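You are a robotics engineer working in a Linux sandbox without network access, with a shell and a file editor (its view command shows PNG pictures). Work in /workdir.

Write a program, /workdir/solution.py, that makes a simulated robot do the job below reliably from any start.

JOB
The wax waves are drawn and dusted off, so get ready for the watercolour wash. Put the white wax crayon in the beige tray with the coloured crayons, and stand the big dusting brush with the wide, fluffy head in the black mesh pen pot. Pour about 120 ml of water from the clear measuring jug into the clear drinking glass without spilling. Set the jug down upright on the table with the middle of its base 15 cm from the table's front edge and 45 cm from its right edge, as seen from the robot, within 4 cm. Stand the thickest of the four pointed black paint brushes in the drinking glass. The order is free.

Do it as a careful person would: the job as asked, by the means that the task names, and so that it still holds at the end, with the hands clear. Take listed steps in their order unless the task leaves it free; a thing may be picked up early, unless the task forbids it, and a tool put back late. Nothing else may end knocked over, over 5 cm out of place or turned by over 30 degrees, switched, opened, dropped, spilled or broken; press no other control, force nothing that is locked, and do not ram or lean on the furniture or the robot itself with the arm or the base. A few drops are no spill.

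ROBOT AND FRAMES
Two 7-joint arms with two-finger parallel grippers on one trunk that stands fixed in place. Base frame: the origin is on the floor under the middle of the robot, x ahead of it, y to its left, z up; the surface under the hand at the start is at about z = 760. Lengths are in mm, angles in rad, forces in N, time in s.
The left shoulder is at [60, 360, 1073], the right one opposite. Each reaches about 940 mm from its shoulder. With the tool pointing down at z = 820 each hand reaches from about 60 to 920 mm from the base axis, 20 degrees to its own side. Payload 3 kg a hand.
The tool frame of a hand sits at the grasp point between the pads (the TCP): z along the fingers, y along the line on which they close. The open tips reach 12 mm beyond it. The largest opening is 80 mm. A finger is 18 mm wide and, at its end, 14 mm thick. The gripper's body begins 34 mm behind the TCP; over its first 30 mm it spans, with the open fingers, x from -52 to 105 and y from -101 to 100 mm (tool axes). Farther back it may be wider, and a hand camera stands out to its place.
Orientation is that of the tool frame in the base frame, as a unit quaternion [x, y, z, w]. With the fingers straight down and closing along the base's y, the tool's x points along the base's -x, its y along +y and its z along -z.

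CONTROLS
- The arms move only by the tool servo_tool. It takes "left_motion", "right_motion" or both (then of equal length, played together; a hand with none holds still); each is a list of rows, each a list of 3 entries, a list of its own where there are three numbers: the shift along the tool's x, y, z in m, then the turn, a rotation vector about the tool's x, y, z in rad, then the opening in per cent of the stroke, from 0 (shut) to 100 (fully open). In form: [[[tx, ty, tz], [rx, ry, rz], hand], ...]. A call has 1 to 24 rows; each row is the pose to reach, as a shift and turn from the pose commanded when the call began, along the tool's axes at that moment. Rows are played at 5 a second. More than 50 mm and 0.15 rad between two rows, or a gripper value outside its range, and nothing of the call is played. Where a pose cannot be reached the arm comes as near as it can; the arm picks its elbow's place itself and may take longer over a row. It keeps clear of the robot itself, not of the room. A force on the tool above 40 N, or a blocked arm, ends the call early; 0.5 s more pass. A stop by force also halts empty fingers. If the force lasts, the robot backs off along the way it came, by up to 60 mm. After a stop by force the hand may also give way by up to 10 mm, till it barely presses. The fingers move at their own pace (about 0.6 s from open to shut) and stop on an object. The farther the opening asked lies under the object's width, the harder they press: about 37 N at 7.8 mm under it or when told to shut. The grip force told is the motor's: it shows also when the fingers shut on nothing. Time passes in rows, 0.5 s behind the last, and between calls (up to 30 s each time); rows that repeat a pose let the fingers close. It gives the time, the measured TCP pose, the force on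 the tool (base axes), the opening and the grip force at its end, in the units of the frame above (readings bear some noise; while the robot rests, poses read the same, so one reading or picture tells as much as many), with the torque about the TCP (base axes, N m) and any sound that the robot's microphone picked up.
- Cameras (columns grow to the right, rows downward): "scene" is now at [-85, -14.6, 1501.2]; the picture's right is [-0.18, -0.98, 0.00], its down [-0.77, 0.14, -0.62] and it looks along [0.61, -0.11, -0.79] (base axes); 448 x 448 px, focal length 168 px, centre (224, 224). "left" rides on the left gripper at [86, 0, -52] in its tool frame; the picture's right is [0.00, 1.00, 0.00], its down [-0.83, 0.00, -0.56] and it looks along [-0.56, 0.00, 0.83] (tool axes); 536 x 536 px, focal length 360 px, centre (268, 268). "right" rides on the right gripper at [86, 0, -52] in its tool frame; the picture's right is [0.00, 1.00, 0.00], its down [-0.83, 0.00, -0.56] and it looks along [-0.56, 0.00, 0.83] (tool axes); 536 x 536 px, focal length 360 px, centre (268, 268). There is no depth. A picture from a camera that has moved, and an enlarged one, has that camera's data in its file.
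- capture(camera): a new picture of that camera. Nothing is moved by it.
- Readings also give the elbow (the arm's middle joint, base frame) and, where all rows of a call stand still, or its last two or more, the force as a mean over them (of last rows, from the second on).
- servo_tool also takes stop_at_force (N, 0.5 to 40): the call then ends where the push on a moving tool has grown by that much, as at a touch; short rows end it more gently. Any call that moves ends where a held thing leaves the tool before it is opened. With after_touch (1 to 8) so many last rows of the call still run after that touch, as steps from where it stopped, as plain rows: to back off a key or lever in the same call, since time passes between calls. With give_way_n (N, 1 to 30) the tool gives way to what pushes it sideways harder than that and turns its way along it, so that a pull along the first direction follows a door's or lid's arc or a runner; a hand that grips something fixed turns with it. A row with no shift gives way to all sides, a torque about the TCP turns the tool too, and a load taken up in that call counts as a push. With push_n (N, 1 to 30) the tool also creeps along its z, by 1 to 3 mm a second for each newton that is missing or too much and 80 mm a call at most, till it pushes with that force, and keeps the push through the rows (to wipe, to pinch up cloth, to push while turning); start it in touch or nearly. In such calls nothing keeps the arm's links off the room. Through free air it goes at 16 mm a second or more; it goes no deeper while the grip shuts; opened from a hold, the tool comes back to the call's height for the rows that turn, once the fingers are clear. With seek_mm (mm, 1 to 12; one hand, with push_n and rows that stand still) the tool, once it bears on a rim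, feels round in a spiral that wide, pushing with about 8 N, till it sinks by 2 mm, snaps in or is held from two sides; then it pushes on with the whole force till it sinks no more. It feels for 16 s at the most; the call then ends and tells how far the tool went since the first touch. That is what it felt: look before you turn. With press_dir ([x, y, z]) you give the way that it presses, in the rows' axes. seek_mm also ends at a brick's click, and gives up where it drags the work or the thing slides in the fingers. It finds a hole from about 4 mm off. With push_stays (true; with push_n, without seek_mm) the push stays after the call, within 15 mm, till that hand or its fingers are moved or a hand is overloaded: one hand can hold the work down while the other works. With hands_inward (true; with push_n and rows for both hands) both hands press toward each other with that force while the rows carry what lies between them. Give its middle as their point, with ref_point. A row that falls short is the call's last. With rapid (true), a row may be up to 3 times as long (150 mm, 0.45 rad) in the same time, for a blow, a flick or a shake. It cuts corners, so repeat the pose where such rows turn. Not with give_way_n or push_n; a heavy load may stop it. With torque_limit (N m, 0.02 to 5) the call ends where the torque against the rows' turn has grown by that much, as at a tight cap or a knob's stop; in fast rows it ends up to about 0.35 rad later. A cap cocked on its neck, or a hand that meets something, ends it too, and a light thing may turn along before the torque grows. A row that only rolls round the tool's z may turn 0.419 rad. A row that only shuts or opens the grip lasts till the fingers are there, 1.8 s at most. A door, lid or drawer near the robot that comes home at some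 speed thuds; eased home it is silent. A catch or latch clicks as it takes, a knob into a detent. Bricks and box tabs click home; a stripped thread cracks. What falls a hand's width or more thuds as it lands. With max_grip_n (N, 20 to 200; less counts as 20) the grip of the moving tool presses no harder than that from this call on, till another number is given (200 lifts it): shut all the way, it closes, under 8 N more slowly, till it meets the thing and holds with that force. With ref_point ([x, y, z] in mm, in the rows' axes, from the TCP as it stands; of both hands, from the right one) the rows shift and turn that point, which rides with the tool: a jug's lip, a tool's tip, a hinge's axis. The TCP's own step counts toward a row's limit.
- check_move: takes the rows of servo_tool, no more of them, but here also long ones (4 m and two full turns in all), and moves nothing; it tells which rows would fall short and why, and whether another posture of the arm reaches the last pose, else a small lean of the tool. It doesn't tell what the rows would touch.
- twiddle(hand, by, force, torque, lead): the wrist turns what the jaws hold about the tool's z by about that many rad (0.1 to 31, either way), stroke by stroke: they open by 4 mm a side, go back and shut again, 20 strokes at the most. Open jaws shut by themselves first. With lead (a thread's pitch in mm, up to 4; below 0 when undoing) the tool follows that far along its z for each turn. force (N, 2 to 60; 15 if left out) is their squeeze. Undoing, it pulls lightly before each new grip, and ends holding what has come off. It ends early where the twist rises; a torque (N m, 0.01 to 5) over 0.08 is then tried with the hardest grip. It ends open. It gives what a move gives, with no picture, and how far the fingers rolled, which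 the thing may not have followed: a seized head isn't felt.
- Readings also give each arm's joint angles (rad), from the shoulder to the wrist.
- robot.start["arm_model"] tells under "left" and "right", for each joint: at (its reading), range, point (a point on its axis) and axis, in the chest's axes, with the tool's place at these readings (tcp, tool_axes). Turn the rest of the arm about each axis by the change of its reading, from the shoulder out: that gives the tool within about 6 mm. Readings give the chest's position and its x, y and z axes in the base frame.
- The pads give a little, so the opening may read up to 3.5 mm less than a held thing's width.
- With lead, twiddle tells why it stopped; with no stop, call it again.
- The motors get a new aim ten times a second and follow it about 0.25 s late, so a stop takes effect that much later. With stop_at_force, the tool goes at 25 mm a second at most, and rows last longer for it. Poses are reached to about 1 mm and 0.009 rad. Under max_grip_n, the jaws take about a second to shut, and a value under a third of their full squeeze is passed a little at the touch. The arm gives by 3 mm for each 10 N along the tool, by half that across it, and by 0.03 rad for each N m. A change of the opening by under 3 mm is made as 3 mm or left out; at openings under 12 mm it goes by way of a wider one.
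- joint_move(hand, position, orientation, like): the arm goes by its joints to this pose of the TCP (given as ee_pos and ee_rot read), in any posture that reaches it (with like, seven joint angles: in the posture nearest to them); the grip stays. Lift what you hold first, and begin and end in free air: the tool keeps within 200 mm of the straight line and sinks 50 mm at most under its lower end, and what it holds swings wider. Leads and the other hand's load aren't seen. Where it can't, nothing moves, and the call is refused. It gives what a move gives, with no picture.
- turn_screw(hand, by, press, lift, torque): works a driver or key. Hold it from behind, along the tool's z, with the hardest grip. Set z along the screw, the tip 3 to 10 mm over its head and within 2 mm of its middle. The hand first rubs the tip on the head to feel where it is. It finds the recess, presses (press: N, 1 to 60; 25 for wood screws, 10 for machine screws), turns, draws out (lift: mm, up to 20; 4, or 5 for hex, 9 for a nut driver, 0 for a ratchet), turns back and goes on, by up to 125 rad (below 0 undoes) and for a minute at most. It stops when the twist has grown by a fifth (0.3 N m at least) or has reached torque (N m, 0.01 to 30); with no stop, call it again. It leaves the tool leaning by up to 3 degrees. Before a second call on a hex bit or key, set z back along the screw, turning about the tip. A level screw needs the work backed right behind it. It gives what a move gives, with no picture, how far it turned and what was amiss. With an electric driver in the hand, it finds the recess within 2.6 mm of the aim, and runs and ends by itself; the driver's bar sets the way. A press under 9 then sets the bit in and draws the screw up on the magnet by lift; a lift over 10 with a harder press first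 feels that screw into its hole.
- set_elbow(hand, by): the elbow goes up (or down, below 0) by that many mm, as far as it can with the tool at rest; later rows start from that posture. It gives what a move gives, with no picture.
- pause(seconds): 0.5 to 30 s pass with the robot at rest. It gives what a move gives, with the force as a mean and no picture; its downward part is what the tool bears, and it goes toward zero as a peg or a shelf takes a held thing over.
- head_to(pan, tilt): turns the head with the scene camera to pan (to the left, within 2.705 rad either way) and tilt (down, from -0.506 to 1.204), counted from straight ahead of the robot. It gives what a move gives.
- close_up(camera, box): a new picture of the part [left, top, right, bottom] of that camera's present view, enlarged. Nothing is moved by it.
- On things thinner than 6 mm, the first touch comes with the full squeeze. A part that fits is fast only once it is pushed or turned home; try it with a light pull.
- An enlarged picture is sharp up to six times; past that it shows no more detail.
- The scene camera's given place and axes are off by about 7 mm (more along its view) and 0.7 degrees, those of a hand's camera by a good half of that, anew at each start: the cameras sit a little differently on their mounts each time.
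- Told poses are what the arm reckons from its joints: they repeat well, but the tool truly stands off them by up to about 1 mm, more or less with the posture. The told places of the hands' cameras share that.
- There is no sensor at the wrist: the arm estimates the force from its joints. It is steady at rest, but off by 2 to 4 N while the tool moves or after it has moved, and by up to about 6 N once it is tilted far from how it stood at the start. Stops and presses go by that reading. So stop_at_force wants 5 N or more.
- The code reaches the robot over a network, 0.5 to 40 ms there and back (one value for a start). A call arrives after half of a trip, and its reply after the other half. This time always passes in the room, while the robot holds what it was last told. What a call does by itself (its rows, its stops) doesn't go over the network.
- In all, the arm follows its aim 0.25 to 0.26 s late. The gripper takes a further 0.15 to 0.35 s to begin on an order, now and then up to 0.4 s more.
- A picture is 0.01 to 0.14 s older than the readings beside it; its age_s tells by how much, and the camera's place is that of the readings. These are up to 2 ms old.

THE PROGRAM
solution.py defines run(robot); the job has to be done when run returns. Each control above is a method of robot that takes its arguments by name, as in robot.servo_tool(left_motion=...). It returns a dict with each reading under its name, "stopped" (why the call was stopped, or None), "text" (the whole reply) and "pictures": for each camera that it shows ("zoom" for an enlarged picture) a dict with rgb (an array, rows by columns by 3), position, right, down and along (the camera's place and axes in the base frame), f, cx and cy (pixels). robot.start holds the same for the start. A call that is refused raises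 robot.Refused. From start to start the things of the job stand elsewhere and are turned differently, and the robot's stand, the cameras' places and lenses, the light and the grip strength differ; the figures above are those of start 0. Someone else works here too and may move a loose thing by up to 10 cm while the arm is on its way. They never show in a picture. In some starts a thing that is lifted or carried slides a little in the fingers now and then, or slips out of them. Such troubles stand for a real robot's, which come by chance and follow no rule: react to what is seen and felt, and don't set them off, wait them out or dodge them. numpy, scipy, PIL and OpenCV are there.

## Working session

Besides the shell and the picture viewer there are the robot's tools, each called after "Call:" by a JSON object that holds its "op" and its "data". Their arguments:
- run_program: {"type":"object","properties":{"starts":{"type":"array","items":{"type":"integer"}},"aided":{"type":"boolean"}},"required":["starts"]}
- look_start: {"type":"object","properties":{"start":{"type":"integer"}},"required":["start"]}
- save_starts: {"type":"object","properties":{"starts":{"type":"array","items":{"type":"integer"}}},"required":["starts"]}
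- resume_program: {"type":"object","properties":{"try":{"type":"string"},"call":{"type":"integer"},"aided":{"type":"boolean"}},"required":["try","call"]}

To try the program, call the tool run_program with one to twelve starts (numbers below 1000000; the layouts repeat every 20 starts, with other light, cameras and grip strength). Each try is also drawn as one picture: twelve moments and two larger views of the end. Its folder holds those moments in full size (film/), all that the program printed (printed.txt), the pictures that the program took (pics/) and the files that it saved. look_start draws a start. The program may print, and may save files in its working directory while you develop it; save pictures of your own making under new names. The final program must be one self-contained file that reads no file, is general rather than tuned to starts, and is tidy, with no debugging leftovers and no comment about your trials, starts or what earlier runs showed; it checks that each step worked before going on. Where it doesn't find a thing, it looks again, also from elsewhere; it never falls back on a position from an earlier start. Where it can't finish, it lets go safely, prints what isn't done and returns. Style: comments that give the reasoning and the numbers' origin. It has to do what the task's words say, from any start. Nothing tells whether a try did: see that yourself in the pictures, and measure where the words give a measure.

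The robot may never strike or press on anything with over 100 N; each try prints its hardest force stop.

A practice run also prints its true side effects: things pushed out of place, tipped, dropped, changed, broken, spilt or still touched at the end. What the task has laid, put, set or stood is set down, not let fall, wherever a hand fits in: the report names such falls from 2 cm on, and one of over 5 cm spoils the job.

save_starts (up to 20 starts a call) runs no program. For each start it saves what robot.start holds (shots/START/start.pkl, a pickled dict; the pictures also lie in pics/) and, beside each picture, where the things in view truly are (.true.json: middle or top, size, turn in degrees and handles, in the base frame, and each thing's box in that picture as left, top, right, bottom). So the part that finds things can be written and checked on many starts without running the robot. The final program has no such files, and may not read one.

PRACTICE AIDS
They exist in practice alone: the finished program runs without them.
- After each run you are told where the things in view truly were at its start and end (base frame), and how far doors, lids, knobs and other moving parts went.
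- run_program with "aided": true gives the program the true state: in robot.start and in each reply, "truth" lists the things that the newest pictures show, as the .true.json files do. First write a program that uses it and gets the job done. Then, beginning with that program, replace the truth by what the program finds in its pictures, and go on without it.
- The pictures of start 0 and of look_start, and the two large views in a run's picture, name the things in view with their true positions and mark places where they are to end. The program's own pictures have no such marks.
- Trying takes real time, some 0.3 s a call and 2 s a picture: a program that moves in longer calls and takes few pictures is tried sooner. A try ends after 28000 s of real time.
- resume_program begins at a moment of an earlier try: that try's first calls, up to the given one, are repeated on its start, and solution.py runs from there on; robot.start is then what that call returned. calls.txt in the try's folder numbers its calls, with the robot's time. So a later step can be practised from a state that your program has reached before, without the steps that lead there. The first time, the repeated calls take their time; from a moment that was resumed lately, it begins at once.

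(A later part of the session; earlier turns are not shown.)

```bash
cd /workdir; cat src/g_bench.py; sed -n 1,270p src/h_jobs.py
```

```text
# ------------------------------------------------------------------ moving and looking about

TRAVEL_HEIGHT = 115.0  # hands and loads cross the table above the glass and the pot, wherever they are
HOVER = 80.0           # the height of the last look before a hand goes down
BEARINGS = np.arange(0, 360, 15) * DEG

# Places of the hand cameras that cover the table's reachable part, each turned another
# way so that the errors of their mounts show: hand, camera position, bearing, elevation.
SURVEY = [("left", (470, 330, 1220), 180, 90), ("right", (470, -130, 1220), 180, 90),
          ("right", (450, -350, 1220), 140, 90), ("right", (435, -355, 1150), 100, 56),
          ("left", (490, 80, 1220), 215, 90), ("left", (470, 315, 1150), 90, 56),
          ("left", (560, 130, 1130), 180, 62)]


class Bench:
    """The robot, what it knows of the table, and the ways to move over it and look at it."""

    def __init__(self, robot):
        self.robot = robot
        readings = dict(robot.start)
        self.left, self.right = Hand(robot, "left", readings), Hand(robot, "right", readings)
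        self.left.other, self.right.other = self.right, self.left
        # In the order of the search: what is hardest to mistake claims its place first.
        self.things = [make_tray(), make_pot(), make_jug(), make_glass(),
                       make_duster(), make_paint_brush(), make_crayon()]
        self.tray, self.pot, self.jug, self.glass, self.duster, self.brush, self.crayon = self.things
        self.corner = None
        self.overview = []

    def known(self, but=()):
        """The things that have been seen and are not in a hand."""
        return [thing for thing in self.things
                if thing.pose is not None and thing not in (*but, self.left.load, self.right.load)]

    def obstacles(self, but=()):
        head_post = balls_along([-110, 0, TABLE], [-110, 0, 1500], 90)
        return np.vstack([head_post] + [balls_at(thing.pose, thing.balls) for thing in self.known(but)])

    # ---- moving

    def reach_cost(self, hand, paths):
        """For paths of a few tool poses each: a cost that grows near the arm's limits, infinite past them."""
        paths = np.asarray(paths)
        joints, margin = hand.arm.solve(paths.reshape(-1, 4, 4))
        palm = balls_at(paths.reshape(-1, 4, 4), PALM_BALLS)
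        room = np.minimum(gap(np.concatenate([hand.arm.forearm_balls(joints), palm], 1), hand.other.body()),
                          gap(palm, hand.arm.pedestal))
        margin, room = (values.reshape(len(paths), -1).min(1) for values in (margin, room))
        wraps = np.abs(np.diff(joints[:, 6].reshape(len(paths), -1), axis=1)).max(1, initial=0) > 2.5
        cost = 4 * ramp(margin, 0.5, 0) ** 2 + 2 * ramp(room, 90, 25)
        return np.where((margin < 0.04) | (room < 25) | wraps, np.inf, cost)

    def room_cost(self, paths, balls, but=(), wanted=25.0):
        """The same for the room between the things on the table and balls that ride on the paths."""
        room = gap(balls_at(np.asarray(paths), balls), self.obstacles(but)).min(1)
        return np.where(room < 3, np.inf, 5 * ramp(room, wanted, 0) ** 2)

    def route(self, hand, goal, height):
        """Rows up to a height, across and down; and the poses of the way across."""
        start, shape, arm = hand.pose(), hand.shape(), hand.arm
        (swing_a, yaw_a), (swing_b, yaw_b) = swing_and_yaw(start), swing_and_yaw(goal)
        last_joint_turn = arm.solve(goal[None])[0][0, 6] - hand.joints()[6]  # it cannot go all round
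        yaw_b = nearest_turn(yaw_b, yaw_a + arm.bearing(goal) - arm.bearing(start) + arm.side * last_joint_turn)
        pivot = np.zeros(3) if hand.load is None else place(hand.held)  # a load turns on the spot
        a, b = (place(raised(pose, max(0, height - lowest(balls_at(pose, shape)))) @ frame(pivot))
                for pose in (start, goal))
        climb, step, spin = (36.0, 36.0, 0.12) if hand.load is None else (9.0, 20.0, 0.08)  # a row
        count = max(np.linalg.norm(b - a) / step, (np.linalg.norm(swing_b - swing_a) + abs(yaw_b - yaw_a)) / spin)
        over = [frame(a + (b - a) * share) @ turn(swing_a + (swing_b - swing_a) * share)
                @ turn((yaw_a + (yaw_b - yaw_a) * share) * Z) @ DOWN @ frame(-pivot)
                for share in (0, *eased(count))]
        over = [raised(pose, max(0, height - lowest(balls_at(pose, shape)))) for pose in over]
        return straight(start, over[0], climb) + over[1:] + straight(over[-1], goal, climb), np.array(over)

    def try_go(self, hand, goal, then=()):
        """Travel to a pose if there is a clear way, and the arm can go on from there. Tells whether it did."""
        distance, angle = apart(hand.pose(), goal)
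        hop = distance < 40 and angle < 15 * DEG
        for height in [0.0] * bool(hop) + [TRAVEL_HEIGHT + more for more in (0, 55, 110, 190)]:
            rows, over = self.route(hand, goal, height)
            whole_way = balls_at(np.array(rows), hand.shape())
            to_things, to_arm = gap(whole_way, self.obstacles()), gap(whole_way, hand.other.body())
            if (gap(balls_at(over, hand.shape()), self.obstacles()).min() > (20 if height else 5)
                    and to_things.min() > min(3, to_things[0] - 2) and to_arm.min() > min(20, to_arm[0] - 2)
                    and hand.can_follow(rows, then)):
                hand.follow(rows)
                return True
        return False

    def go_to_best(self, hand, costs, paths):
        """Go to the start of the cheapest path that the arm can follow; its index, or None."""
        for index in np.argsort(costs)[:8]:
            if np.isfinite(costs[index]) and self.try_go(hand, paths[index][0], paths[index][1:]):
                return index
        return None

    def park(self, hand):
        """Go high up on its own side, elbow straight up as the planning takes it to be. Tells whether it moved."""
        home = frame([430, 440 * SIDE[hand.name], 1130]) @ turn(np.pi * Z) @ DOWN
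        away = apart(hand.pose(), home)[0] > 20
        if away and not self.try_go(hand, home):
            hand.move(raised(hand.pose(), max(0, 270 - lowest(balls_at(hand.pose(), hand.shape())))))
        posture = hand.arm.solve(home[None])[0][0]
        if np.abs(hand.joints() - posture).max() > 0.4:
            hand.readings.update(self.robot.joint_move(
                hand=hand.name, position=place(home).tolist(),
                orientation=Rotation.from_matrix(home[:3, :3]).as_quat().tolist(), like=posture.tolist()))
        return away

    def aim(self, hand, target, distances, elevations, dislike=lambda bearing: 0.0, also_see=(), keep_from=()):
        """Point a hand's camera at a target, from the first distance and elevation if it can.

        It keeps a free line of sight to the target and the points also_see, and stays away
        from where the other hand will be at the poses keep_from. Tells whether it got there.
        """
        options = list(itertools.product(distances, BEARINGS, np.array(elevations) * DEG))
        poses = np.array([looking_at(target, *option) for option in options])
        other = hand.other
        later = np.array([other.pose(), *keep_from])
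        limbs = np.vstack([other.body(), *other.arm.forearm_balls(other.arm.solve(later)[0]), *balls_at(later, PALM_BALLS)])
        balls = balls_at(poses, hand.shape())
        own = np.concatenate([balls, hand.arm.forearm_balls(hand.arm.solve(poses)[0])], 1)
        room = gap(own, np.vstack([limbs, *balls_at(later, other.shape()), self.obstacles()]))
        no_screen = [thing for thing in self.known() if thing.height() < 60 or thing.distance(target) < 60]
        screens = np.vstack([limbs, hand.arm.pedestal, self.obstacles(no_screen)])
        hidden = 0
        for point in (target, *also_see):
            sight = np.linspace(place(poses @ CAMERA), point, 24, axis=1)
            hidden = hidden + ramp(gap(np.pad(sight, ((0, 0), (0, 0), (0, 1))), screens), 30, -25)
        costs = (self.reach_cost(hand, poses[:, None]) + 4 * hidden + 3 * ramp(room, 90, 35)
                 + np.where((room < 35) | (lowest(balls) < TRAVEL_HEIGHT), np.inf, 0)
                 + [dislike(bearing) + abs(distance - distances[0]) / 120 + abs(elevation / DEG - elevations[0]) / 15
                    + 0.15 * apart(hand.pose(), pose)[1] for (distance, bearing, elevation), pose in zip(options, poses)])
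        hand.set_opening(80)  # open fingers hide least
        return self.go_to_best(hand, costs, poses[:, None]) is not None

    # ---- looking

    def survey(self):
        """Look over the whole table. Each later survey looks from a little elsewhere."""
        offset = np.random.default_rng().uniform(-30, 30, 3) if self.overview else 0
        hands, views = {"left": self.left, "right": self.right}, []
        for name, position, bearing, elevation in SURVEY:
            hands[name].set_opening(80)
            if self.try_go(hands[name], looking_at(np.array(position) + offset, 0, bearing * DEG, elevation * DEG)):
                views.append(hands[name].look())
        if len(views) < 3:
            raise Trouble("the cameras could not be brought over the table")
        self.overview = views
        if self.corner is None:
            calibrate([self.left.mount, self.right.mount], views, find_corner(views)[0])
            corner, match = find_corner(views)
            self.corner = corner if match > 0.5 else None

    def search_table(self, thing):
        """Take the best match in the last survey as the thing's place; tells whether it is a good one."""
        low = (200, -650) if self.corner is None else place(self.corner)[:2]
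        thing.pose, match = search(thing, self.overview, low, (960, 620), self.neighbours(thing))
        return match >= thing.least_score

    def neighbours(self, thing):
        """The things in whose place this one cannot be."""
        homes = {self.crayon: self.tray, self.duster: self.pot, self.brush: self.glass}
        return [other for other in self.known([thing]) if homes.get(other) is not thing and homes.get(thing) is not other]

    def spot(self, thing, views):
        """Find a thing again where it was, or as far away as someone may have moved it."""
        same, same_match = settle(thing, views, thing.resting(*place(thing.pose)[:2], azimuth(thing.pose[:3, 0])))
        around = place(thing.pose)[:2]
        best, best_match = search(thing, views, around - 130, around + 130, self.neighbours(thing))
        # The farther it would have been moved, the more clearly the new place has to win.
        if best_match >= thing.least_score and best_match > same_match * (1.03 + thing.distance(place(best)) / 800):
            thing.pose = best
        elif same_match >= thing.least_score:
            thing.pose = same
        else:
            return False
        return True

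    @staticmethod
    def confirm(thing, view, parts):
        """Whether these parts of a thing still show at its place, which is then refined."""
        if len(parts) < 4:  # a bare handle looks the same all along
            return False
        pose, match = settle(replace(thing, parts=parts), [view], thing.pose)
        if match >= thing.least_score:
            thing.pose = pose
        return match >= thing.least_score

    def look_for(self, thing, hand):
        """Look down at a thing's last place, and if that shows nothing, look from the side as well."""
        target, views = place(thing.pose) * [1, 1, 0] + Z * (TABLE + 40), []
        for elevations in ((85, 70, 55, 42), (55, 42)):
            earlier = [azimuth(place(view.told) - target) for view in views]
            if self.aim(hand, target, (320, 380, 460), elevations, lambda bearing: sum(np.cos(bearing - np.array(earlier)))):
                views.append(hand.look(target, 200))
                if self.spot(thing, views[-1:]) or (len(views) > 1 and self.spot(thing, views)):
                    return True
        return False

    def find(self, thing):
        """Find a thing with empty hands: near its last place, or else anywhere on the table."""
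        for _ in range(2):
            hand = self.left if place(thing.pose)[1] > -20 else self.right
            self.park(hand.other)
            if self.look_for(thing, hand):
                return
            self.park(hand)
            self.survey()
            if self.search_table(thing):
                return
        raise Trouble(f"the {thing.name} is nowhere to be seen")

    def bare_share(self, points):
        """How much of these places on the table the last survey shows to be bare."""
        on_table = points * [1, 1, 0] + Z * TABLE
        return float(part_score(Part("bare", on_table), self.overview, np.eye(4)[None], 2.0)[0])


# ------------------------------------------------------------------ carrying a thing somewhere

@dataclass
class Grasp:
    tool: np.ndarray
    held: np.ndarray  # the thing's pose in the tool frame once the fingers are shut
    width: float      # of the thing, between the fingers
    opening: float    # of the fingers on the way down
    cost: float


class Job:
    """What all four jobs share: pick a thing up, line it up under the other hand's camera, set it down.

    A job gives its grasps(), and deliveries(hand, held) as costs and paths, each a few
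    tool poses that begin in free air.
    """
    release_margin = 24.0    # how much wider than the thing the fingers open to let go
    slide_axis = X           # along which, in its own frame, the thing may slide in the fingers
    longest_slide = 45.0     # how far to look for such a slide
    feel_under = 0.0         # how far under the grasp to feel for the surface

    def __init__(self, bench, thing, home):
        self.bench, self.thing, self.home = bench, thing, home
        self.hands = (bench.left, bench.right)

    def path_costs(self, hand, held, paths, but=()):
        """The arm has to reach along the paths, and hand and load have to fit there."""
        bench = self.bench
        return (bench.reach_cost(hand, paths)
                + bench.room_cost(paths, hand_balls(50), (self.thing, *but))
                + bench.room_cost(paths, balls_at(held, self.thing.balls), (self.thing, self.home))
                + np.where(lowest(balls_at(paths, PALM_BALLS)).min(1) < 22, np.inf, 0))

    # ---- picking up

    def approach(self, deliveries):
        """Hover over the best grasp from which the thing can be delivered; the hand and the grasp's index."""
        bench, grasps = self.bench, self.grasps()
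        tools, helds = np.array([grasp.tool for grasp in grasps]), np.array([grasp.held for grasp in grasps])
        paths = np.stack([raised(tools, HOVER), raised(tools, HOVER / 2), tools], 1)
        squared_up = gap(balls_at(tools @ helds, self.thing.balls), bench.obstacles([self.thing]))
        room = {opening: bench.room_cost(paths, hand_balls(opening), self.harmless())
                for opening in {grasp.opening for grasp in grasps}}
        costs = ([grasp.cost + room[grasp.opening][index] for index, grasp in enumerate(grasps)]
                 + np.where(lowest(balls_at(tools, PALM_BALLS)) < 22, np.inf, 0)  # clears flat clutter
                 + np.where(squared_up < min(5, squared_up[0] - 1), np.inf, 0))
        for hand in self.hands:
            bench.park(hand.other)
            here, total, onward = costs + bench.reach_cost(hand, paths[:, ::2]), np.full(len(costs), np.inf), {}
            for index in np.argsort(here):
                key = helds[index].round(2).tobytes()
                if np.isinf(here[index]) or here[index] > total.min() + 1.5:
                    break
                if key not in onward:
                    onward[key] = deliveries(hand, helds[index])[0].min()
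                total[index] = here[index] + onward[key]
            hand.set_opening(80)
            index = bench.go_to_best(hand, total, paths)
            if index is not None:
                return hand, index
        return None, None

    def harmless(self):
        """What the fingers may come up against while they pick the thing up."""
        return [self.thing]

    def look_before_grasp(self, hand):
        """See whether the thing, or a tall one by it, has been moved; returns those that are not to be seen."""
        bench, tip, missing = self.bench, place(hand.pose()), []
        tall = [thing for thing in (bench.glass, bench.pot, bench.jug) if thing in bench.known() and thing.distance(tip) < 250]
        if tall and bench.aim(hand.other, np.mean([place(thing.pose) for thing in tall], 0) + 60 * Z, (420, 500),
                              (50, 35, 65), also_see=[place(thing.pose) + 90 * Z for thing in tall]):
            view = hand.other.look()
            missing = [thing for thing in tall if not bench.spot(thing, [view])]
        view = hand.look()
        if self.thing in tall:  # its own camera sees too little of it for a search, but is the more exact
            seen = bench.confirm(self.thing, view, self.thing.parts)
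        else:  # the far end of a brush may be out of the picture
            seen = (bench.spot(self.thing, [view])
                    or bench.confirm(self.thing, view, in_sight(self.thing.parts, view, self.thing.pose)))
        return [thing for thing in missing if thing is not self.thing] + [self.thing] * (not seen)

    def pick_up(self, deliveries):
        """Returns the hand that holds the thing, or None if no grasp suits these deliveries."""
        sought = []
        for _ in range(6):
            hand, index = self.approach(deliveries)
            if hand is None:
                return None
            before = {thing: thing.pose for thing in self.bench.known()}
            missing = [thing for thing in self.look_before_grasp(hand) if thing not in sought]
            for thing in missing:
                self.bench.find(thing)
                sought.append(thing)
            if not missing and all(thing.shift(pose, thing.pose) < 8 for thing, pose in before.items()):
                self.take(hand, self.grasps()[index])
                return hand
        raise Trouble(f"the {self.thing.name} is not where it was seen")

    def take(self, hand, grasp):
        tool = grasp.tool
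        hand.set_opening(grasp.opening)
        hand.move(raised(tool, HOVER))
        short = hand.feel_toward(raised(tool, 8))
        if short > 2:
            hand.move(raised(tool, HOVER))
            raise Trouble(f"the hand met something on its way down to the {self.thing.name}")
        if hand.feel_toward(raised(tool, -self.feel_under), 1.5):
            hand.move(raised(hand.pose(), 1.0))  # the tips touched down; they must not drag as they shut
        hand.set_opening(0)
        if not 0.75 * grasp.width - 3.5 < hand.opening() < grasp.width + 4:  # the pads give by up to 3.5 mm
            hand.set_opening(grasp.opening)
            hand.move(raised(tool, HOVER), 12.0)
            raise Trouble(f"the fingers did not get the {self.thing.name}")
        hand.load, hand.held, hand.width = self.thing, grasp.held, hand.opening()
        hand.move(raised(hand.pose(), 15), 4.0)  # no higher than needed to try the grip

    # ---- lining up and setting down

    def possible_holds(self, hand, widely=True):
        """Poses of the load if it has slid, or turned about the line on which the fingers close; and a weight for each."""
        turns = np.arange(-30, 31) if widely else np.arange(-12, 13, 2)
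        slides = np.linspace(-1, 1, 31) * self.longest_slide if widely else (-6, 0, 6)
        options = np.array(list(itertools.product(turns, slides)))
        poses = [hand.pose() @ turn(a * DEG * Y) @ hand.held @ frame(self.slide_axis * s) for a, s in options]
        return np.array(poses), 1 - 0.003 * np.abs(options).sum(1)

    def measure_hold(self, hand, view, widely=True):
        """Fit how the load sits in the fingers. Tells whether the view shows it."""
        parts = [part for part in in_sight(self.thing.parts, view, hand.pose() @ hand.held)
                 if part.kind != "white"]  # from the side, a steel ferrule mirrors the dark table
        if len(parts) < 2:
            return False
        poses, weights = self.possible_holds(hand, widely)
        guess = poses[np.argmax(score(parts, [view], poses, 2.5) * weights)]
        pose, match = fit(parts, [view], guess, (2, 1.5, 2), np.array(self.wobble) * DEG, hand.pose())
        if match < 0.8 * self.thing.least_score:  # the background is busier than the table
            return False
        hand.held = inverse(hand.pose()) @ pose
        return True

    def toward_watcher(self, hand):
        """The bearing from the thing's home at which the other hand is most at ease."""
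        return azimuth(hand.other.arm.points[0] + 350 * X - place(self.home.pose))

    def watch(self, hand, path, shun):
        """Aim the other hand's camera from the side at where the load goes; the point and reach to enlarge."""
        middle = carried(path[0] @ hand.held, self.thing.balls[:, :3]).mean(0)
        target = place(path[-1] @ hand.held) * [1, 1, 0] + Z * (TABLE + 130)  # half way up to the hand
        side = azimuth(path[0][:3, 1])
        aimed = self.bench.aim(hand.other, target, (430, 520, 620), self.watch_elevations,
                               lambda bearing: 3 * np.sin(bearing - side) ** 4 + shun(bearing),
                               [middle - 30 * Z], path)
        return (target, 210) if aimed else None

    def line_up(self, hand, deliveries, watch, home):
        """Hover at the start of a delivery, and correct till the load and its home are seen to match it.

        Returns the delivery's index, its path, and what the other hand's camera is to enlarge.
        """
        bench, window, poor_bearings = self.bench, None, []
        for _ in range(7):
            costs, paths = deliveries(hand, hand.held)
            index = bench.go_to_best(hand, costs + [0.3 * apart(hand.pose(), path[0])[1] for path in paths], paths)
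            if index is None:
                if not bench.park(hand.other):
                    raise Trouble(f"the arm finds no way to take the {self.thing.name} there")
                window = None
                continue
            window = window or watch(hand, paths[index], lambda bearing: sum(
                4 * ramp(np.cos(bearing - poor), 0.7, 1) for poor in poor_bearings))
            if window is None:
                continue
            view, held, home_pose = hand.other.look(*window), hand.held, home and home.pose
            home_seen, hold_seen = home is None or bench.spot(home, [view]), self.measure_hold(hand, view)
            if not home_seen and poor_bearings:
                hand.move(raised(hand.pose(), 100))
                bench.look_for(home, hand.other)
            if not home_seen or not (hold_seen or poor_bearings):
                poor_bearings.append(azimuth(place(view.told) - window[0]))
                window = None
                continue
            home_shift = home.shift(home_pose, home.pose) if home else 0.0
            if home_shift < 8 and self.thing.shift(held, hand.held) < 12:
                path = deliveries(hand, hand.held)[1][index]
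                hand.move(path[0], 10.0)
                return index, path, window
            window = window if home_shift < 25 else None
        raise Trouble(f"the {self.thing.name} could not be lined up")

    def home_moved(self, view):
        before = self.home.pose
        return self.bench.spot(self.home, [view]) and self.home.shift(before, self.home.pose) > 15

    def set_down(self, hand, path, window=None):
        """Feel down along the path till the load bears on something, let go and draw the fingers back.

        Given a window, the other hand's camera makes sure that the load's home is still under it.
        """
        way_back = [path[0]]

        def back_out(reason):
            for pose in way_back[::-1]:
                hand.move(pose, 8.0)
            raise Trouble(reason)

        for pose in (*path[1:-1], raised(path[-1], 10)):
            if hand.feel_toward(pose) > 5:
                back_out(f"the {self.thing.name} met something on its way down")
            way_back.append(pose)
        hand.feel_toward(raised(path[-1], -self.overtravel), 1.5)
        if window and self.home_moved(hand.other.look(*window)):
            back_out(f"the {self.home.name} has been moved")
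        self.thing.pose, hand.load = hand.pose() @ hand.held, None
        hand.set_opening(min(80, hand.width + self.release_margin))
        hand.move(hand.pose() @ frame(-55 * Z), 12.0)

    def free_places(self, hand, held):
        """Deliveries to bare parts of the table's front, the farther from other things the better."""
        bench, thing = self.bench, self.thing
        now = hand.pose() @ held if hand.load else thing.pose
        front = place(bench.corner)[0]
        poses = np.array([thing.resting(front + depth, now[1, 3] + aside, azimuth(now[:3, 0]) + yaw * DEG)
                          for depth in (70, 130, 190, 250) for aside in range(-300, 301, 60) for yaw in (0, -45, 45)])
        paths = np.stack([raised(poses, TRAVEL_HEIGHT), poses], 1) @ inverse(held)
        footprints = carried(poses, thing.balls[::1 + len(thing.balls) // 40, :3])
        bare = np.array([bench.bare_share(points) for points in footprints])
        return (self.path_costs(hand, held, paths) + bench.room_cost(poses[:, None], thing.balls, [thing], 130)
                + np.where((bare < 0.7) | (footprints[..., 0].min(1) < front + 15), np.inf, 10 * (1 - bare))
                + np.linalg.norm(place(poses) - place(now), axis=1) / 300), paths

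    def put_aside(self, hand):
        costs, paths = self.free_places(hand, hand.held)
        index = self.bench.go_to_best(hand, costs, paths)
        if index is None:
            raise Trouble(f"there is no free place for the {self.thing.name}")
        self.set_down(hand, paths[index])

    def in_hand(self):
        return next((hand for hand in self.hands if hand.load is self.thing), None)

    def holder(self):
        """The hand that has the thing; it is picked up if need be, by way of a freer place if hemmed in."""
        hand = self.in_hand() or self.pick_up(self.deliveries)
        if hand is None:
            hand = self.pick_up(self.free_places)
            if hand is not None:
                self.put_aside(hand)
                hand = self.pick_up(self.deliveries)
        if hand is None:
            self.bench.find(self.thing)
            raise Trouble(f"no hand can get at the {self.thing.name}")
        return hand


class StickJob(Job):
    wobble = (0.7, 2, 0.7)  # degrees by which the load may sit otherwise, about the tool's axes
    overtravel = 2.0
    stations = ()           # places to grip along the stick, the best first
    best_pitch = 0.0
    surface = 0.0           # how far over the table it may lie
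    # Degrees off square to the stick, the opening, and the side to which the fingers keep in a tight spot.
    ways_down = ((0, 50, 0), (-17, 50, 0), (17, 50, 0), (0, 28, 0), (0, 28, -1), (0, 28, 1))

    def grasps(self):
        """Pinches with the hand pitched along the stick; one set askew turns the stick as it shuts."""
        pose, found = self.thing.pose, []
```

```bash
cd /workdir; sed -n 270,610p src/h_jobs.py; cat dev/debug.py dev/ev.py dev/mk.sh
```

```text
        pose, found = self.thing.pose, []
        yaw = azimuth(pose[:3, 0])
        for station, pitch, flip in itertools.product(self.stations, (0, -15, 15, -25, 25, -35, 35, -45, 45), (0, np.pi)):
            point, tilt = carried(pose, X[None] * station)[0], pitch * DEG
            tips_clear = TABLE + self.surface + 1.2 + 12 * np.cos(tilt) + 9 * abs(np.sin(tilt))
            square = (frame(point) @ turn(yaw * Z) @ turn(tilt * Y) @ turn(flip * Z) @ DOWN
                      @ frame(-Z * max(2, tips_clear - point[2]) / np.cos(tilt)))
            cost = abs(station - self.stations[0]) / 20 + abs(pitch - self.best_pitch) / 25
            radius = self.thing.radius(station)
            for skew, opening, side in self.ways_down:
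                aside = side * (opening / 2 - radius - 3.5) * Y  # one finger passes 3.5 mm from the stick
                found.append(Grasp(frame(point) @ turn(skew * DEG * Z) @ frame(-point) @ square @ frame(aside),
                                   inverse(square) @ pose, 2 * radius, opening,
                                   cost + abs(skew) / 15 + (50 - opening) / 25 + 1.5 * abs(side)))
        return found


class CrayonJob(StickJob):
    title = "put the white crayon in the tray"
    stations = (-2, -14, 10, -26, 22)
    ways_down = (*StickJob.ways_down, (-35, 50, 0), (35, 50, 0))
    surface, feel_under = 4.0, 6.0  # it lies on a mat with paper, or lower on the bare table
    release_margin = 12.0           # the fingers open inside the tray
    longest_slide = 27.0
    print_as_taken = None

    def harmless(self):
        return [self.thing, self.home]

    def watch(self, hand, path, shun):
        """The other hand's camera only has to see the tray."""
        corners = carried(self.home.pose, np.array([[-50, 0, 10], [50, 0, 10]]))
        aimed = self.bench.aim(hand.other, place(self.home.pose), (430, 520, 620), (45, 32, 60), shun, corners, path)
        return (place(self.home.pose), 210) if aimed else None

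    @staticmethod
    def wrapper_print(view, poses):
        """The print on the crayon's upper side, freed of light and shade, if it lay at each of these poses."""
        top = np.array([[x, y, 0] for y in np.linspace(-2.4, 2.4, 5) for x in range(-40, 32)])
        tones = np.log1p(sample(view.map("tone", 2), view.project(carried(poses, top) + 3.5 * Z)[0]))
        return unit(np.tanh(8 * (tones - cv2.blur(tones, (7, 1)))))

    def take(self, hand, grasp):
        super().take(hand, grasp)
        self.print_as_taken = self.wrapper_print(hand.look(), (hand.pose() @ hand.held)[None])[0]

    def measure_hold(self, hand, view, widely=True):
        """The hand hides the crayon from the side, but its own camera sees whether the wrapper's print has moved."""
        poses, weights = self.possible_holds(hand)
        alike = self.wrapper_print(hand.look(), poses) @ self.print_as_taken * weights
        if alike.max() > 0.45:
            hand.held = inverse(hand.pose()) @ poses[alike.argmax()]
        return True  # another look would show the same, and the tray has 13 mm to spare

    def deliveries(self, hand, held):
        """Across the tray's empty half (83 x 97 mm), slantwise so that the 88 mm crayon has room."""
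        slants = [sign * slant for slant in (52, 128, 35, 145, 68, 112) for sign in (1, -1)]
        poses = np.array([self.home.pose @ frame([29, 0, 6.2]) @ turn(slant * DEG * Z) for slant in slants])
        paths = np.stack([raised(poses, HOVER), raised(poses, 30), poses], 1) @ inverse(held)
        return self.path_costs(hand, held, paths, [self.home]) + np.repeat([0, 1, 1], 4), paths

    def run(self):
        hand = self.holder()
        _, path, window = self.line_up(hand, self.deliveries, self.watch, self.home)
        self.set_down(hand, path, window)
        hand.set_opening(80)
        hand.move(raised(hand.pose(), 70))
        views, around = [hand.look()], place(self.thing.pose)[:2]
        self.bench.spot(self.home, views + [hand.other.look(*window)])
        pose, match = search(self.thing, views, around - 60, around + 60, [])
        if match < 0.85 * self.thing.least_score:  # the tray's walls count against the match
            raise Trouble("the crayon is not to be seen in the tray")
        self.thing.pose = pose
        ends = carried(inverse(self.home.pose) @ pose, np.outer([-42, 42], X))
        if (np.abs(ends[:, :2]) > [73, 50]).any():
            raise Trouble("the crayon does not lie inside the tray")


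class BrushJob(StickJob):
    """Stand a brush in a cup, leaning away from the hand, so that it tips only a little onto the rim."""
    watch_elevations = (30, 42)
    lean = 22 * DEG
    foot = 0.0            # the end that goes down, along the brush
    least_standing = 0.0  # a match under this is not the brush in its cup

    def standing(self, bearing, lean, offset, height):
        """The brush leaning toward a bearing, its foot that far along the bearing from the cup's middle."""
        return (frame(place(self.home.pose) + heading(bearing) * offset + Z * height) @ turn(bearing * Z)
                @ turn((lean - np.pi / 2) * Y) @ turn(np.pi * (self.foot > 0) * Z) @ frame(-self.foot * X))

    def deliveries(self, hand, held):
        (floor, _), (rim, _) = self.home.profile
        seat = 16 - (rim - floor) * np.tan(self.lean)  # leaves over 10 mm both at the foot and at the rim
        poses = np.array([[self.standing(bearing, self.lean, offset, height)
                           for offset, height in ((0, rim + 35), (0, rim - 8), (seat, floor))] for bearing in BEARINGS])
        paths = poses @ inverse(held)
        costs = self.path_costs(hand, held, paths) + 1.5 * np.cos(BEARINGS - self.toward_watcher(hand)) ** 2
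        for later in {self.bench.brush, self.bench.glass} & set(self.bench.known([self.thing, self.home])):
            way = place(later.pose) - place(self.home.pose)  # do not lean over where a hand has yet to work
            costs += 5 * ramp(np.cos(BEARINGS - azimuth(way)), -0.1, 1) * ramp(np.linalg.norm(way), 420, 200)
        return costs, paths

    def seen_standing(self, view):
        """Whether the brush leans in the cup, foot on its floor and shaft on its rim."""
        (floor, _), (rim, radius) = self.home.profile
        parts = [part for part in self.thing.parts  # the cup veils the rest, and water displaces it
                 if abs(part.points[:, 0].mean() - self.foot) > rim]
        poses = np.array([self.standing(bearing * DEG, lean * DEG, radius - 8 - (rim - floor) * np.tan(lean * DEG), floor)
                          for bearing in range(0, 360, 3) for lean in range(18, 43, 2)])
        guesses = poses[np.argsort(-score(parts, [view], poses, 3.0))[:18:3]]
        pose, match = max((fit(parts, [view], guess, (1.5, 3, 3), (0, 2 * DEG, 2 * DEG), guess)
                           for guess in guesses), key=lambda found: found[1])
        if match < self.least_standing:
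            return False
        self.thing.pose = pose
        return True

    def run(self):
        bench = self.bench
        if self.in_hand() or self.thing.distance(place(self.home.pose)) > 45:  # else it was let go over the cup
            hand = self.holder()
            _, path, window = self.line_up(hand, self.deliveries, self.watch, self.home)
            self.set_down(hand, path, window)
            hand.move(raised(hand.pose(), 110))
            if self.seen_standing(hand.other.look(*window)):
                return
        bench.park(bench.right)
        target = place(self.home.pose) + 100 * Z
        if bench.aim(bench.left, target, (380, 450), (55, 70)) and self.seen_standing(bench.left.look(target, 180)):
            return
        bench.find(self.thing)
        raise Trouble(f"the {self.thing.name} did not stay in the {self.home.name}")


class DusterJob(BrushJob):
    """Handle down, since the head is to stay dry and fluffy; held by the ferrule."""
    title = "stand the dusting brush in the pen pot"
    foot, stations, least_standing = -99.0, (38, 48, 14, -15, -45), 0.52
    best_pitch = 25.0  # then the hand points down at 43 degrees over the cup


class PaintBrushJob(BrushJob):
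    """Bristles down, in the water; held by the handle, high enough to keep the fingers over the rim."""
    title = "stand the thick paint brush in the glass"
    foot, stations, least_standing = 113.0, (-20, -5, -35, -50, -65, 10, 40, 65), 0.72
    best_pitch = -25.0


class JugJob(Job):
    """Pour, watching the level in the glass, and set the jug down at its place."""
    title = "pour the water and set the jug down at its place"
    release_margin, slide_axis, longest_slide = 40.0, Z, 20.0
    wobble, overtravel = (2, 2, 2), 6.0
    watch_elevations = (30, 42)
    wanted = 120.0                     # ml
    goal = np.array([150.0, 450.0, 0])  # from the table's front right corner
    dry_tilt = 35.0                    # degrees; the jug would have to be two thirds full to run at this tilt
    flow = 19.0                        # ml for each further degree, from the jug's shape

    def __init__(self, bench):
        super().__init__(bench, bench.jug, bench.glass)
        self.hands = (bench.right, bench.left)
        self.poured = 0.0

    def grasps(self):
        """One finger inside the wall, one outside the handle: the jug cannot nod in this grip as it tilts."""
        grips = [frame([79, 0, 116]) @ turn(side * np.pi / 2 * Z) @ DOWN for side in (1, -1)]
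        return [Grasp(self.thing.pose @ grip, inverse(grip), 48.0, 80.0, 0.0) for grip in grips]

    def enough(self):
        return self.poured > self.wanted - 8

    def deliveries(self, hand, held):
        return self.places(hand, held) if self.enough() else self.pours(hand, held)

    def tilted(self, bearing, tilt):
        """The jug with its handle toward a bearing, tilted by so many degrees over the glass.

        The lip is 5 mm past the middle, since a dribble runs back under the spout, and as
        low as leaves 12 mm between the jug's wall and the glass's rim.
        """
        lip = place(self.home.pose) - 5 * heading(bearing) + Z * (92 + max(16, 45 / np.tan((tilt + 3) * DEG)))
        return frame(lip) @ turn(bearing * Z) @ turn(-tilt * DEG * Y) @ frame(-JUG_LIP)

    def pours(self, hand, held):
        poses = np.array([[raised(self.tilted(bearing, self.dry_tilt), 70),
                           *(self.tilted(bearing, tilt) for tilt in (self.dry_tilt, 50, 65, 78))]
                          for bearing in BEARINGS])
        paths = poses @ inverse(held)
        in_the_way = ramp(np.cos(BEARINGS - self.toward_watcher(hand)), 0, 1)
        return self.path_costs(hand, held, paths) + 2 * in_the_way, paths

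    def places(self, hand, held):
        """At the goal, with the handle any way; up to half the tolerance off it if something is too near."""
        offsets = np.vstack([np.zeros(3), 20 * heading(BEARINGS[::4])])
        spots = carried(self.bench.corner, self.goal + offsets)
        poses = np.array([self.thing.resting(*spot[:2], yaw) for spot in spots for yaw in BEARINGS[::2]])
        paths = np.stack([raised(poses, 100), poses], 1) @ inverse(held)
        return (self.path_costs(hand, held, paths) + self.bench.room_cost(poses[:, None], self.thing.balls, [self.thing])
                + np.repeat(np.linalg.norm(offsets, axis=1) / 6, len(BEARINGS[::2]))), paths

    def watch_glass(self, hand, path, shun):
        """From low down and beside the jug, with the bare dark table behind the glass to show the water."""
        base, handle = place(self.home.pose), azimuth((path[0] @ hand.held)[:3, 0])
        backdrop = np.array([[-x, y, 0] for x in range(60, 200, 20) for y in (-30, 0, 30)])

        def dislike(bearing):
            from_handle = abs(nearest_turn(bearing - handle)) / DEG
            return (np.interp(from_handle, [45, 70, 100, 135, 180], [12, 1, 0, 0, 3]) + shun(bearing)
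                    + 5 * (1 - self.bench.bare_share(carried(frame(base) @ turn(bearing * Z), backdrop))))

        aimed = self.bench.aim(hand.other, base + 110 * Z, (380, 320, 450), (22, 30), dislike, [base + 20 * Z], path)
        return (base + 150 * Z, 220) if aimed else None

    def tilt(self, hand, bearing, start, end, wait=0):
        """Turn the jug about its lip, 10 degrees a second at most, then hold it for some rows."""
        poses = [self.tilted(bearing, tilt) @ inverse(hand.held)
                 for tilt in np.linspace(start, end, 3 + int(abs(end - start) / 2))[1:]]
        hand.follow(straight(hand.pose(), poses[0], 10.0, 0.04) + poses[1:] + poses[-1:] * wait)

    def calm_level(self, hand, rough):
        """Still water draws a fine line round the glass; find it near the rough level."""
        glass = self.home
        view = hand.other.look(place(glass.pose) + 46 * Z, 70)
        levels = rough + np.arange(-4, 4, 0.25)
        marks = [part_score(ring(glass.radius(level), level), [view], glass.pose[None], 0.4)[0] for level in levels]
        return levels[np.argmax(marks)] if max(marks) > 0.3 else rough

    def pour(self, hand):
        """Tilt on in ever smaller steps; after each, read the level and how the jug sits in the fingers."""
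        glass = self.home
        index, path, _ = self.line_up(hand, self.pours, self.watch_glass, glass)
        bearing, window = BEARINGS[index], (place(glass.pose) + 120 * Z, 150)
        tilt, before = self.dry_tilt, None
        try:
            while not self.enough():
                step = 5.0 if tilt < 48 else np.clip(0.7 * (self.wanted - self.poured) / self.flow, 0.5, 2.0)
                if tilt + step > 82:
                    raise Trouble("the jug is empty")
                self.tilt(hand, bearing, tilt, tilt + step, 0 if tilt < 48 else 6)
                view = hand.other.look(*window)
                self.measure_hold(hand, view, widely=False)
                tilt = np.arccos((hand.pose() @ hand.held)[2, 2]) / DEG
                pose, match = settle(glass, [view], glass.pose)
                if match < 0.75 * glass.least_score or glass.shift(pose, glass.pose) > 8:
                    raise Trouble("the glass is no longer under the jug")
                level = None if before is None else water_level(glass, before, view)
                if level is None:
                    before = view if before is None or tilt < 52 else before
                    continue
                self.poured = max(0.0, volume_at(glass, level - 2))  # ripples and blur add 2 mm
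                if self.poured > self.wanted - 5:  # some ml are still on their way
                    self.tilt(hand, bearing, tilt, tilt - 6, 18)
                    level = water_level(glass, before, hand.other.look(*window)) or glass.profile[0][0]
                    self.poured = max(0.0, volume_at(glass, self.calm_level(hand, level - 1)))
                    if not self.enough():
                        self.tilt(hand, bearing, tilt - 6, tilt)
        finally:
            if hand.load is not None:
                self.tilt(hand, bearing, np.arccos((hand.pose() @ hand.held)[2, 2]) / DEG, self.dry_tilt, 5)
                hand.move(raised(hand.pose(), 70), 15.0)
        print(f"The glass holds about {self.poured:.0f} ml.")

    def at_its_place(self):
        stands = place(inverse(self.bench.corner) @ self.thing.pose)
        print(f"The jug stands {stands[0]:.0f} mm from the front edge and {stands[1]:.0f} mm from the right one.")
        return np.linalg.norm(stands - self.goal) < 30  # of the 40 mm allowed, 10 are kept for the cameras' error

    def run(self):
        bench = self.bench
        if not self.enough():
            self.pour(self.holder())
        elif not self.in_hand():
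            bench.find(self.thing)
            if self.at_its_place():
                return
        hand = self.holder()
        bench.park(hand.other)
        _, path, window = self.line_up(hand, self.places, self.watch, None)
        self.set_down(hand, path)
        hand.move(raised(hand.pose(), 80))
        if not bench.spot(self.thing, [hand.other.look(*window)]):
            bench.find(self.thing)
        if not self.at_its_place():
            raise Trouble("the jug stands off its place")


# ------------------------------------------------------------------ the whole job

def look_round(bench):
    """Find the table's corner and whatever has not been seen yet, looking again for what is missing."""
    for _ in range(3):
        missing = [thing for thing in bench.things if thing.pose is None]
        if bench.corner is not None and not missing:
            return
        bench.survey()
        for thing in [thing for thing in missing if not bench.search_table(thing)]:
            hand = bench.left if place(thing.pose)[1] > -20 else bench.right
            bench.park(hand.other)
            if not bench.look_for(thing, hand):
                thing.pose = None


def attempt(robot, step, tries):
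    """Run a step till it works; tells whether it did."""
    for _ in range(tries):
        try:
            step()
            return True
        except (Trouble, robot.Refused) as trouble:
            print(f"Trouble: {trouble}.")
    return False


def carry_out(robot, job):
    """Do a job and leave the hands empty; tells whether it is done."""
    if any(pose is None for pose in (job.bench.corner, job.thing.pose, job.home.pose)):
        return False
    done = attempt(robot, job.run, 5)
    attempt(robot, lambda: job.in_hand() and job.put_aside(job.in_hand()), 3)
    return done


def run(robot):
    bench = Bench(robot)
    attempt(robot, lambda: look_round(bench), 2)
    jug_job = JugJob(bench)
    # The dry things go first, so that little is carried past the full glass.
    jobs = [CrayonJob(bench, bench.crayon, bench.tray), DusterJob(bench, bench.duster, bench.pot),
            jug_job, PaintBrushJob(bench, bench.brush, bench.glass)]
    # What fails at first may go once the rest is out of the way, and the jug has to be still at its place.
    again = [job for job in jobs if not carry_out(robot, job) or job is jug_job]
    undone = [job.title for job in again if not carry_out(robot, job)]
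    for hand in (bench.left, bench.right):
        attempt(robot, lambda: bench.park(hand), 2)
    print("Not done: " + "; ".join(undone) + "." if undone else "All done.")


# ---- DEV ONLY
import pickle as _pk, time as _tm, os as _os, traceback as _tb
_N=[0]; _T0=_tm.time(); _B=[]
def _log(*a):
    with open('log.txt','a') as f: print(f'[{_tm.time()-_T0:.0f}|{_B[0].left.readings["t"] if _B else 0:.0f}]',*a,file=f)
def _ps(p): return 'None' if p is None else f'({p[0,3]:.1f},{p[1,3]:.1f},{p[2,3]:.1f} y{azimuth(p[:3,0])/DEG:.0f} t{np.arccos(np.clip(abs(p[2,2]),0,1))/DEG:.0f})'
def _wrap(owner,name,after):
    g=globals(); f=g[name] if owner is None else getattr(owner,name)
    def w(*a,**k):
        r=f(*a,**k)
        try: after(r,*a,**k)
        except Exception as e: _log('debug error',name,repr(e))
        return r
    g.__setitem__(name,w) if owner is None else setattr(owner,name,w)
def _look(v,hand,*a):
    v.n=_N[0]; _N[0]+=1
    _pk.dump(dict(rgb=v.rgb.astype('u1'),told=v.told,mount=v.mount.copy(),f=v.f,centre=v.centre,clear_to=v.clear_to.astype('f2'),robot_balls=v.robot_balls,own=hand.pose(),own_held=hand.held,cam=hand.name,n=v.n,other=hand.other.pose(),held=hand.other.held,poses={t.name:t.pose for t in _B[0].things}),open(f'v{v.n:03d}.pkl','wb'))
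_wrap(Hand,'look',_look)
_wrap(Bench,'__init__',lambda r,s,robot:_B.append(s))
_F=[]
_wrap(None,'fit',lambda r,parts,views,*a,**k:_F.append(r))
_wrap(Bench,'search_table',lambda r,s,t:_log('table',t.name,r,_ps(t.pose),np.sort([f[1] for f in _F[-8:]])[::-1][:3].round(2)))
_wrap(Bench,'survey',lambda r,s:_log('survey',len(s.overview),_ps(s.corner)))
_wrap(Bench,'spot',lambda r,s,t,vs:_log('spot',t.name,[v.n for v in vs],r,_ps(t.pose),f'same {_F[-9][1]:.2f} other',round(max([f[1] for f in _F[-8:] if apart(f[0],_F[-9][0])[0]>12]+[0]),2)))
_wrap(Job,'measure_hold',lambda r,s,h,v,*a,**k:_log('hold',s.thing.name,v.n,r,f'{_F[-1][1]:.2f}',(rotation_of(h.held@inverse(h.held0))/DEG).round(1),place(h.held@inverse(h.held0)).round(1),_ps(h.pose()@h.held)))
def _take(r,s,h,g): tool,held=g.tool,g.held; h.held0=held; _log('took',s.thing.name,h.name,_ps(tool),'at',place(inverse(held)).round(0),'width',h.width,h.readings[h.name+'_finger_force'])
_wrap(Job,'take',_take)
_wrap(Bench,'go_to_best',lambda r,s,h,c,p:_log('best',h.name,r,None if r is None else (round(float(c[r]),1),int((c<c[r]).sum())),int(np.isfinite(c).sum()),_ps(h.pose()),h.joints().round(1)))
_wrap(Hand,'feel_toward',lambda r,h,g,*a:r and _log('felt',h.name,round(r,1),_ps(h.pose()),h.readings[h.name+'_ft_force']))
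_wrap(Hand,'can_follow',lambda r,h,p,*a:r or _log('cannot',h.name,_ps(p[-1])))
_wrap(None,'water_level',lambda r,g,b,v:_log('level',v.n,r,r and round(volume_at(g,r-2))))
_wrap(JugJob,'calm_level',lambda r,s,h,x:_log('calm',x,r))
_wrap(BrushJob,'seen_standing',lambda r,s,v:_log('standing',v.n,r,round(max(f[1] for f in _F[-6:]),2),_ps(s.thing.pose)))
_wrap(Trouble,'__init__',lambda r,s,m:_log('TROUBLE',m))
_wrap(CrayonJob,'measure_hold',lambda r,s,h,v,*a,**k:_log('hold crayon',_N[0]-1,(rotation_of(h.held@inverse(h.held0))/DEG).round(1),place(h.held@inverse(h.held0)).round(1)))
_cf=Bench.confirm
def _confirm(t,v,p):
    r=_cf(t,v,p); _log('confirm',t.name,v.n,r,len(p),round(_F[-1][1],2),_ps(t.pose)); return r
Bench.confirm=staticmethod(_confirm)
_run=run
def run(robot):
    try: _run(robot)
    except Exception as e: _log('CRASH',_tb.format_exc()); print('CRASH',repr(e))
    import resource; _log('end',resource.getrusage(0).ru_maxrss//1024,'MB',round(_tm.process_time()))
"""offline helpers"""
import glob,pickle,sys,time,os
src=''.join(open(f).read() for f in sorted(glob.glob('/workdir/src/[a-z]_*.py')))
open('/tmp/all.py','w').write(src); exec(compile(src,'/tmp/all.py','exec'))
np.set_printoptions(precision=2,suppress=True,linewidth=170)
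def L(f): return pickle.load(open(f,'rb'))
def tool(st,h): return frame(st[h+'_ee_pos'],Rotation.from_quat(st[h+'_ee_rot']).as_matrix())
def camof(d):
    for h in SIDE:
        if np.linalg.norm(place(tool(d['state'],h)@CAMERA)-d['position'])<10: return h
    return 'scene'
def mkview(d,mounts):
    st=d['state']; cam=camof(d)
    balls=np.vstack([balls_at(tool(st,h),finger_balls(st[h+'_opening']) if h==cam else hand_balls(st[h+'_opening'])) for h in SIDE])
    v=View(d,mounts[cam],balls); v.cam=cam; v.truth=d.get('truth'); v.state=st; return v
NAMES={'glass':'brush glass','pen pot':'pen pot','jug':'measuring jug','tray':'crayon tray','white crayon':'white wax crayon','dusting brush':'soft dusting brush','thick paint brush':'thick paint brush'}
def truepose(th,truth):
    t=truth[NAMES[th.name]]; c=np.array(t.get('centre',t.get('top'))); a=t['yaw']*DEG
    if th.name=='jug': c=c-14.5*heading(a)
    return th.resting(c[0],c[1],a)
def allthings(): return [make_glass(),make_duster(),make_tray(),make_pot(),make_paint_brush(),make_crayon(),make_jug()]
def draw(v,items,sc=1):
    im=cv2.resize((255*(v.rgb/255)**.75*(.6+.4*(v.clear_to>2000)[...,None])).astype('u1')[:,:,::-1],None,fx=sc,fy=sc,interpolation=cv2.INTER_CUBIC)
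    for parts,pose in items:
        for p in parts:
            P=carried(pose if p.spin is None else facing(pose[None],p.spin,v)[0][0],p.points)
            for u in v.project(P)[0]:
                if abs(u).max()<3000: cv2.circle(im,tuple(int(round(x)) for x in (u+.5)*sc-.5),1,(0,255,0) if p.kind=='edge' else (255,0,255),-1)
    return im
def mont(ims,cols,size=None,out='/tmp/m.png'):
    if size: ims=[cv2.resize(i,(size,size),interpolation=cv2.INTER_AREA) for i in ims]
    ims=list(ims)
    while len(ims)%cols: ims.append(ims[0]*0)
    cv2.imwrite(out,np.vstack([np.hstack(ims[i:i+cols]) for i in range(0,len(ims),cols)]))
def newmounts(): return {k:np.zeros(6) for k in ('left','right','scene')}
SURV=sorted(glob.glob('/workdir/runs/00[78]_*'))
def V(run,n):
    d=L(glob.glob(f'/workdir/runs/*{run}/v{n:03d}.pkl')[-1]) if not os.path.isdir(str(run)) else L(f'{run}/v{n:03d}.pkl')
    v=View.__new__(View); v.__dict__.update(d); v.rgb=v.rgb.astype('f4'); v.clear_to=v.clear_to.astype('f4'); v.maps={}; return v
def TH(name): return {t.name:t for t in allthings()}[name]
def parts_report(th,views,pose,blur=.6): return ' '.join(f'{p.kind}{part_score(p,views,pose[None],blur)[0]:.2f}' for p in th.parts)+f' = {score(th.parts,views,pose[None],blur)[0]:.2f}'
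def share_seen(parts, views, pose):
    points = carried(pose, np.vstack([part.points for part in parts]))[None]
    return max(float(view.sees(*view.project(points)).mean()) for view in views)
def jobs_in_order(b): return [CrayonJob(b,b.crayon,b.tray),DusterJob(b,b.duster,b.pot),JugJob(b),PaintBrushJob(b,b.brush,b.glass)]
def survey_of(run):
    "the first survey's views with the calibrated mounts, and the true crayon pose"
    import re
    d=glob.glob(f'/workdir/runs/*{run}')[-1]; vs=[V(run,n) for n in range(7)]; mounts={}
    for n in range(7,40):
        w=V(run,n); mounts[w.cam]=w.mount
        if len(mounts)==2: break
    for v in vs: v.mount=mounts[v.cam]; v.clear_to=v.robot_depths()
    x,y=map(float,re.search(r'survey \d+ \(([-\d.]+),([-\d.]+)',open(d+'/log.txt').read()).groups())
    corner=frame([round((x-20)/50)*50+20,round(y/50)*50,760])
    return vs,corner,TH('white crayon').resting(corner[0,3]+466,corner[1,3]+805,93*DEG)
RUNS=[f'013_start{s}' for s in (62,64,74,75,91)]+[f'019_start{s}' for s in (101,103,105,106,107,108,109,116)]
#!/bin/bash
cd /workdir; cat src/[a-z]_*.py > solution.py
if [ "$1" != final ]; then cat dev/debug.py >> solution.py; for f in "$@"; do cat dev/$f >> solution.py; done; fi
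python -m py_compile solution.py && wc -l solution.py
```

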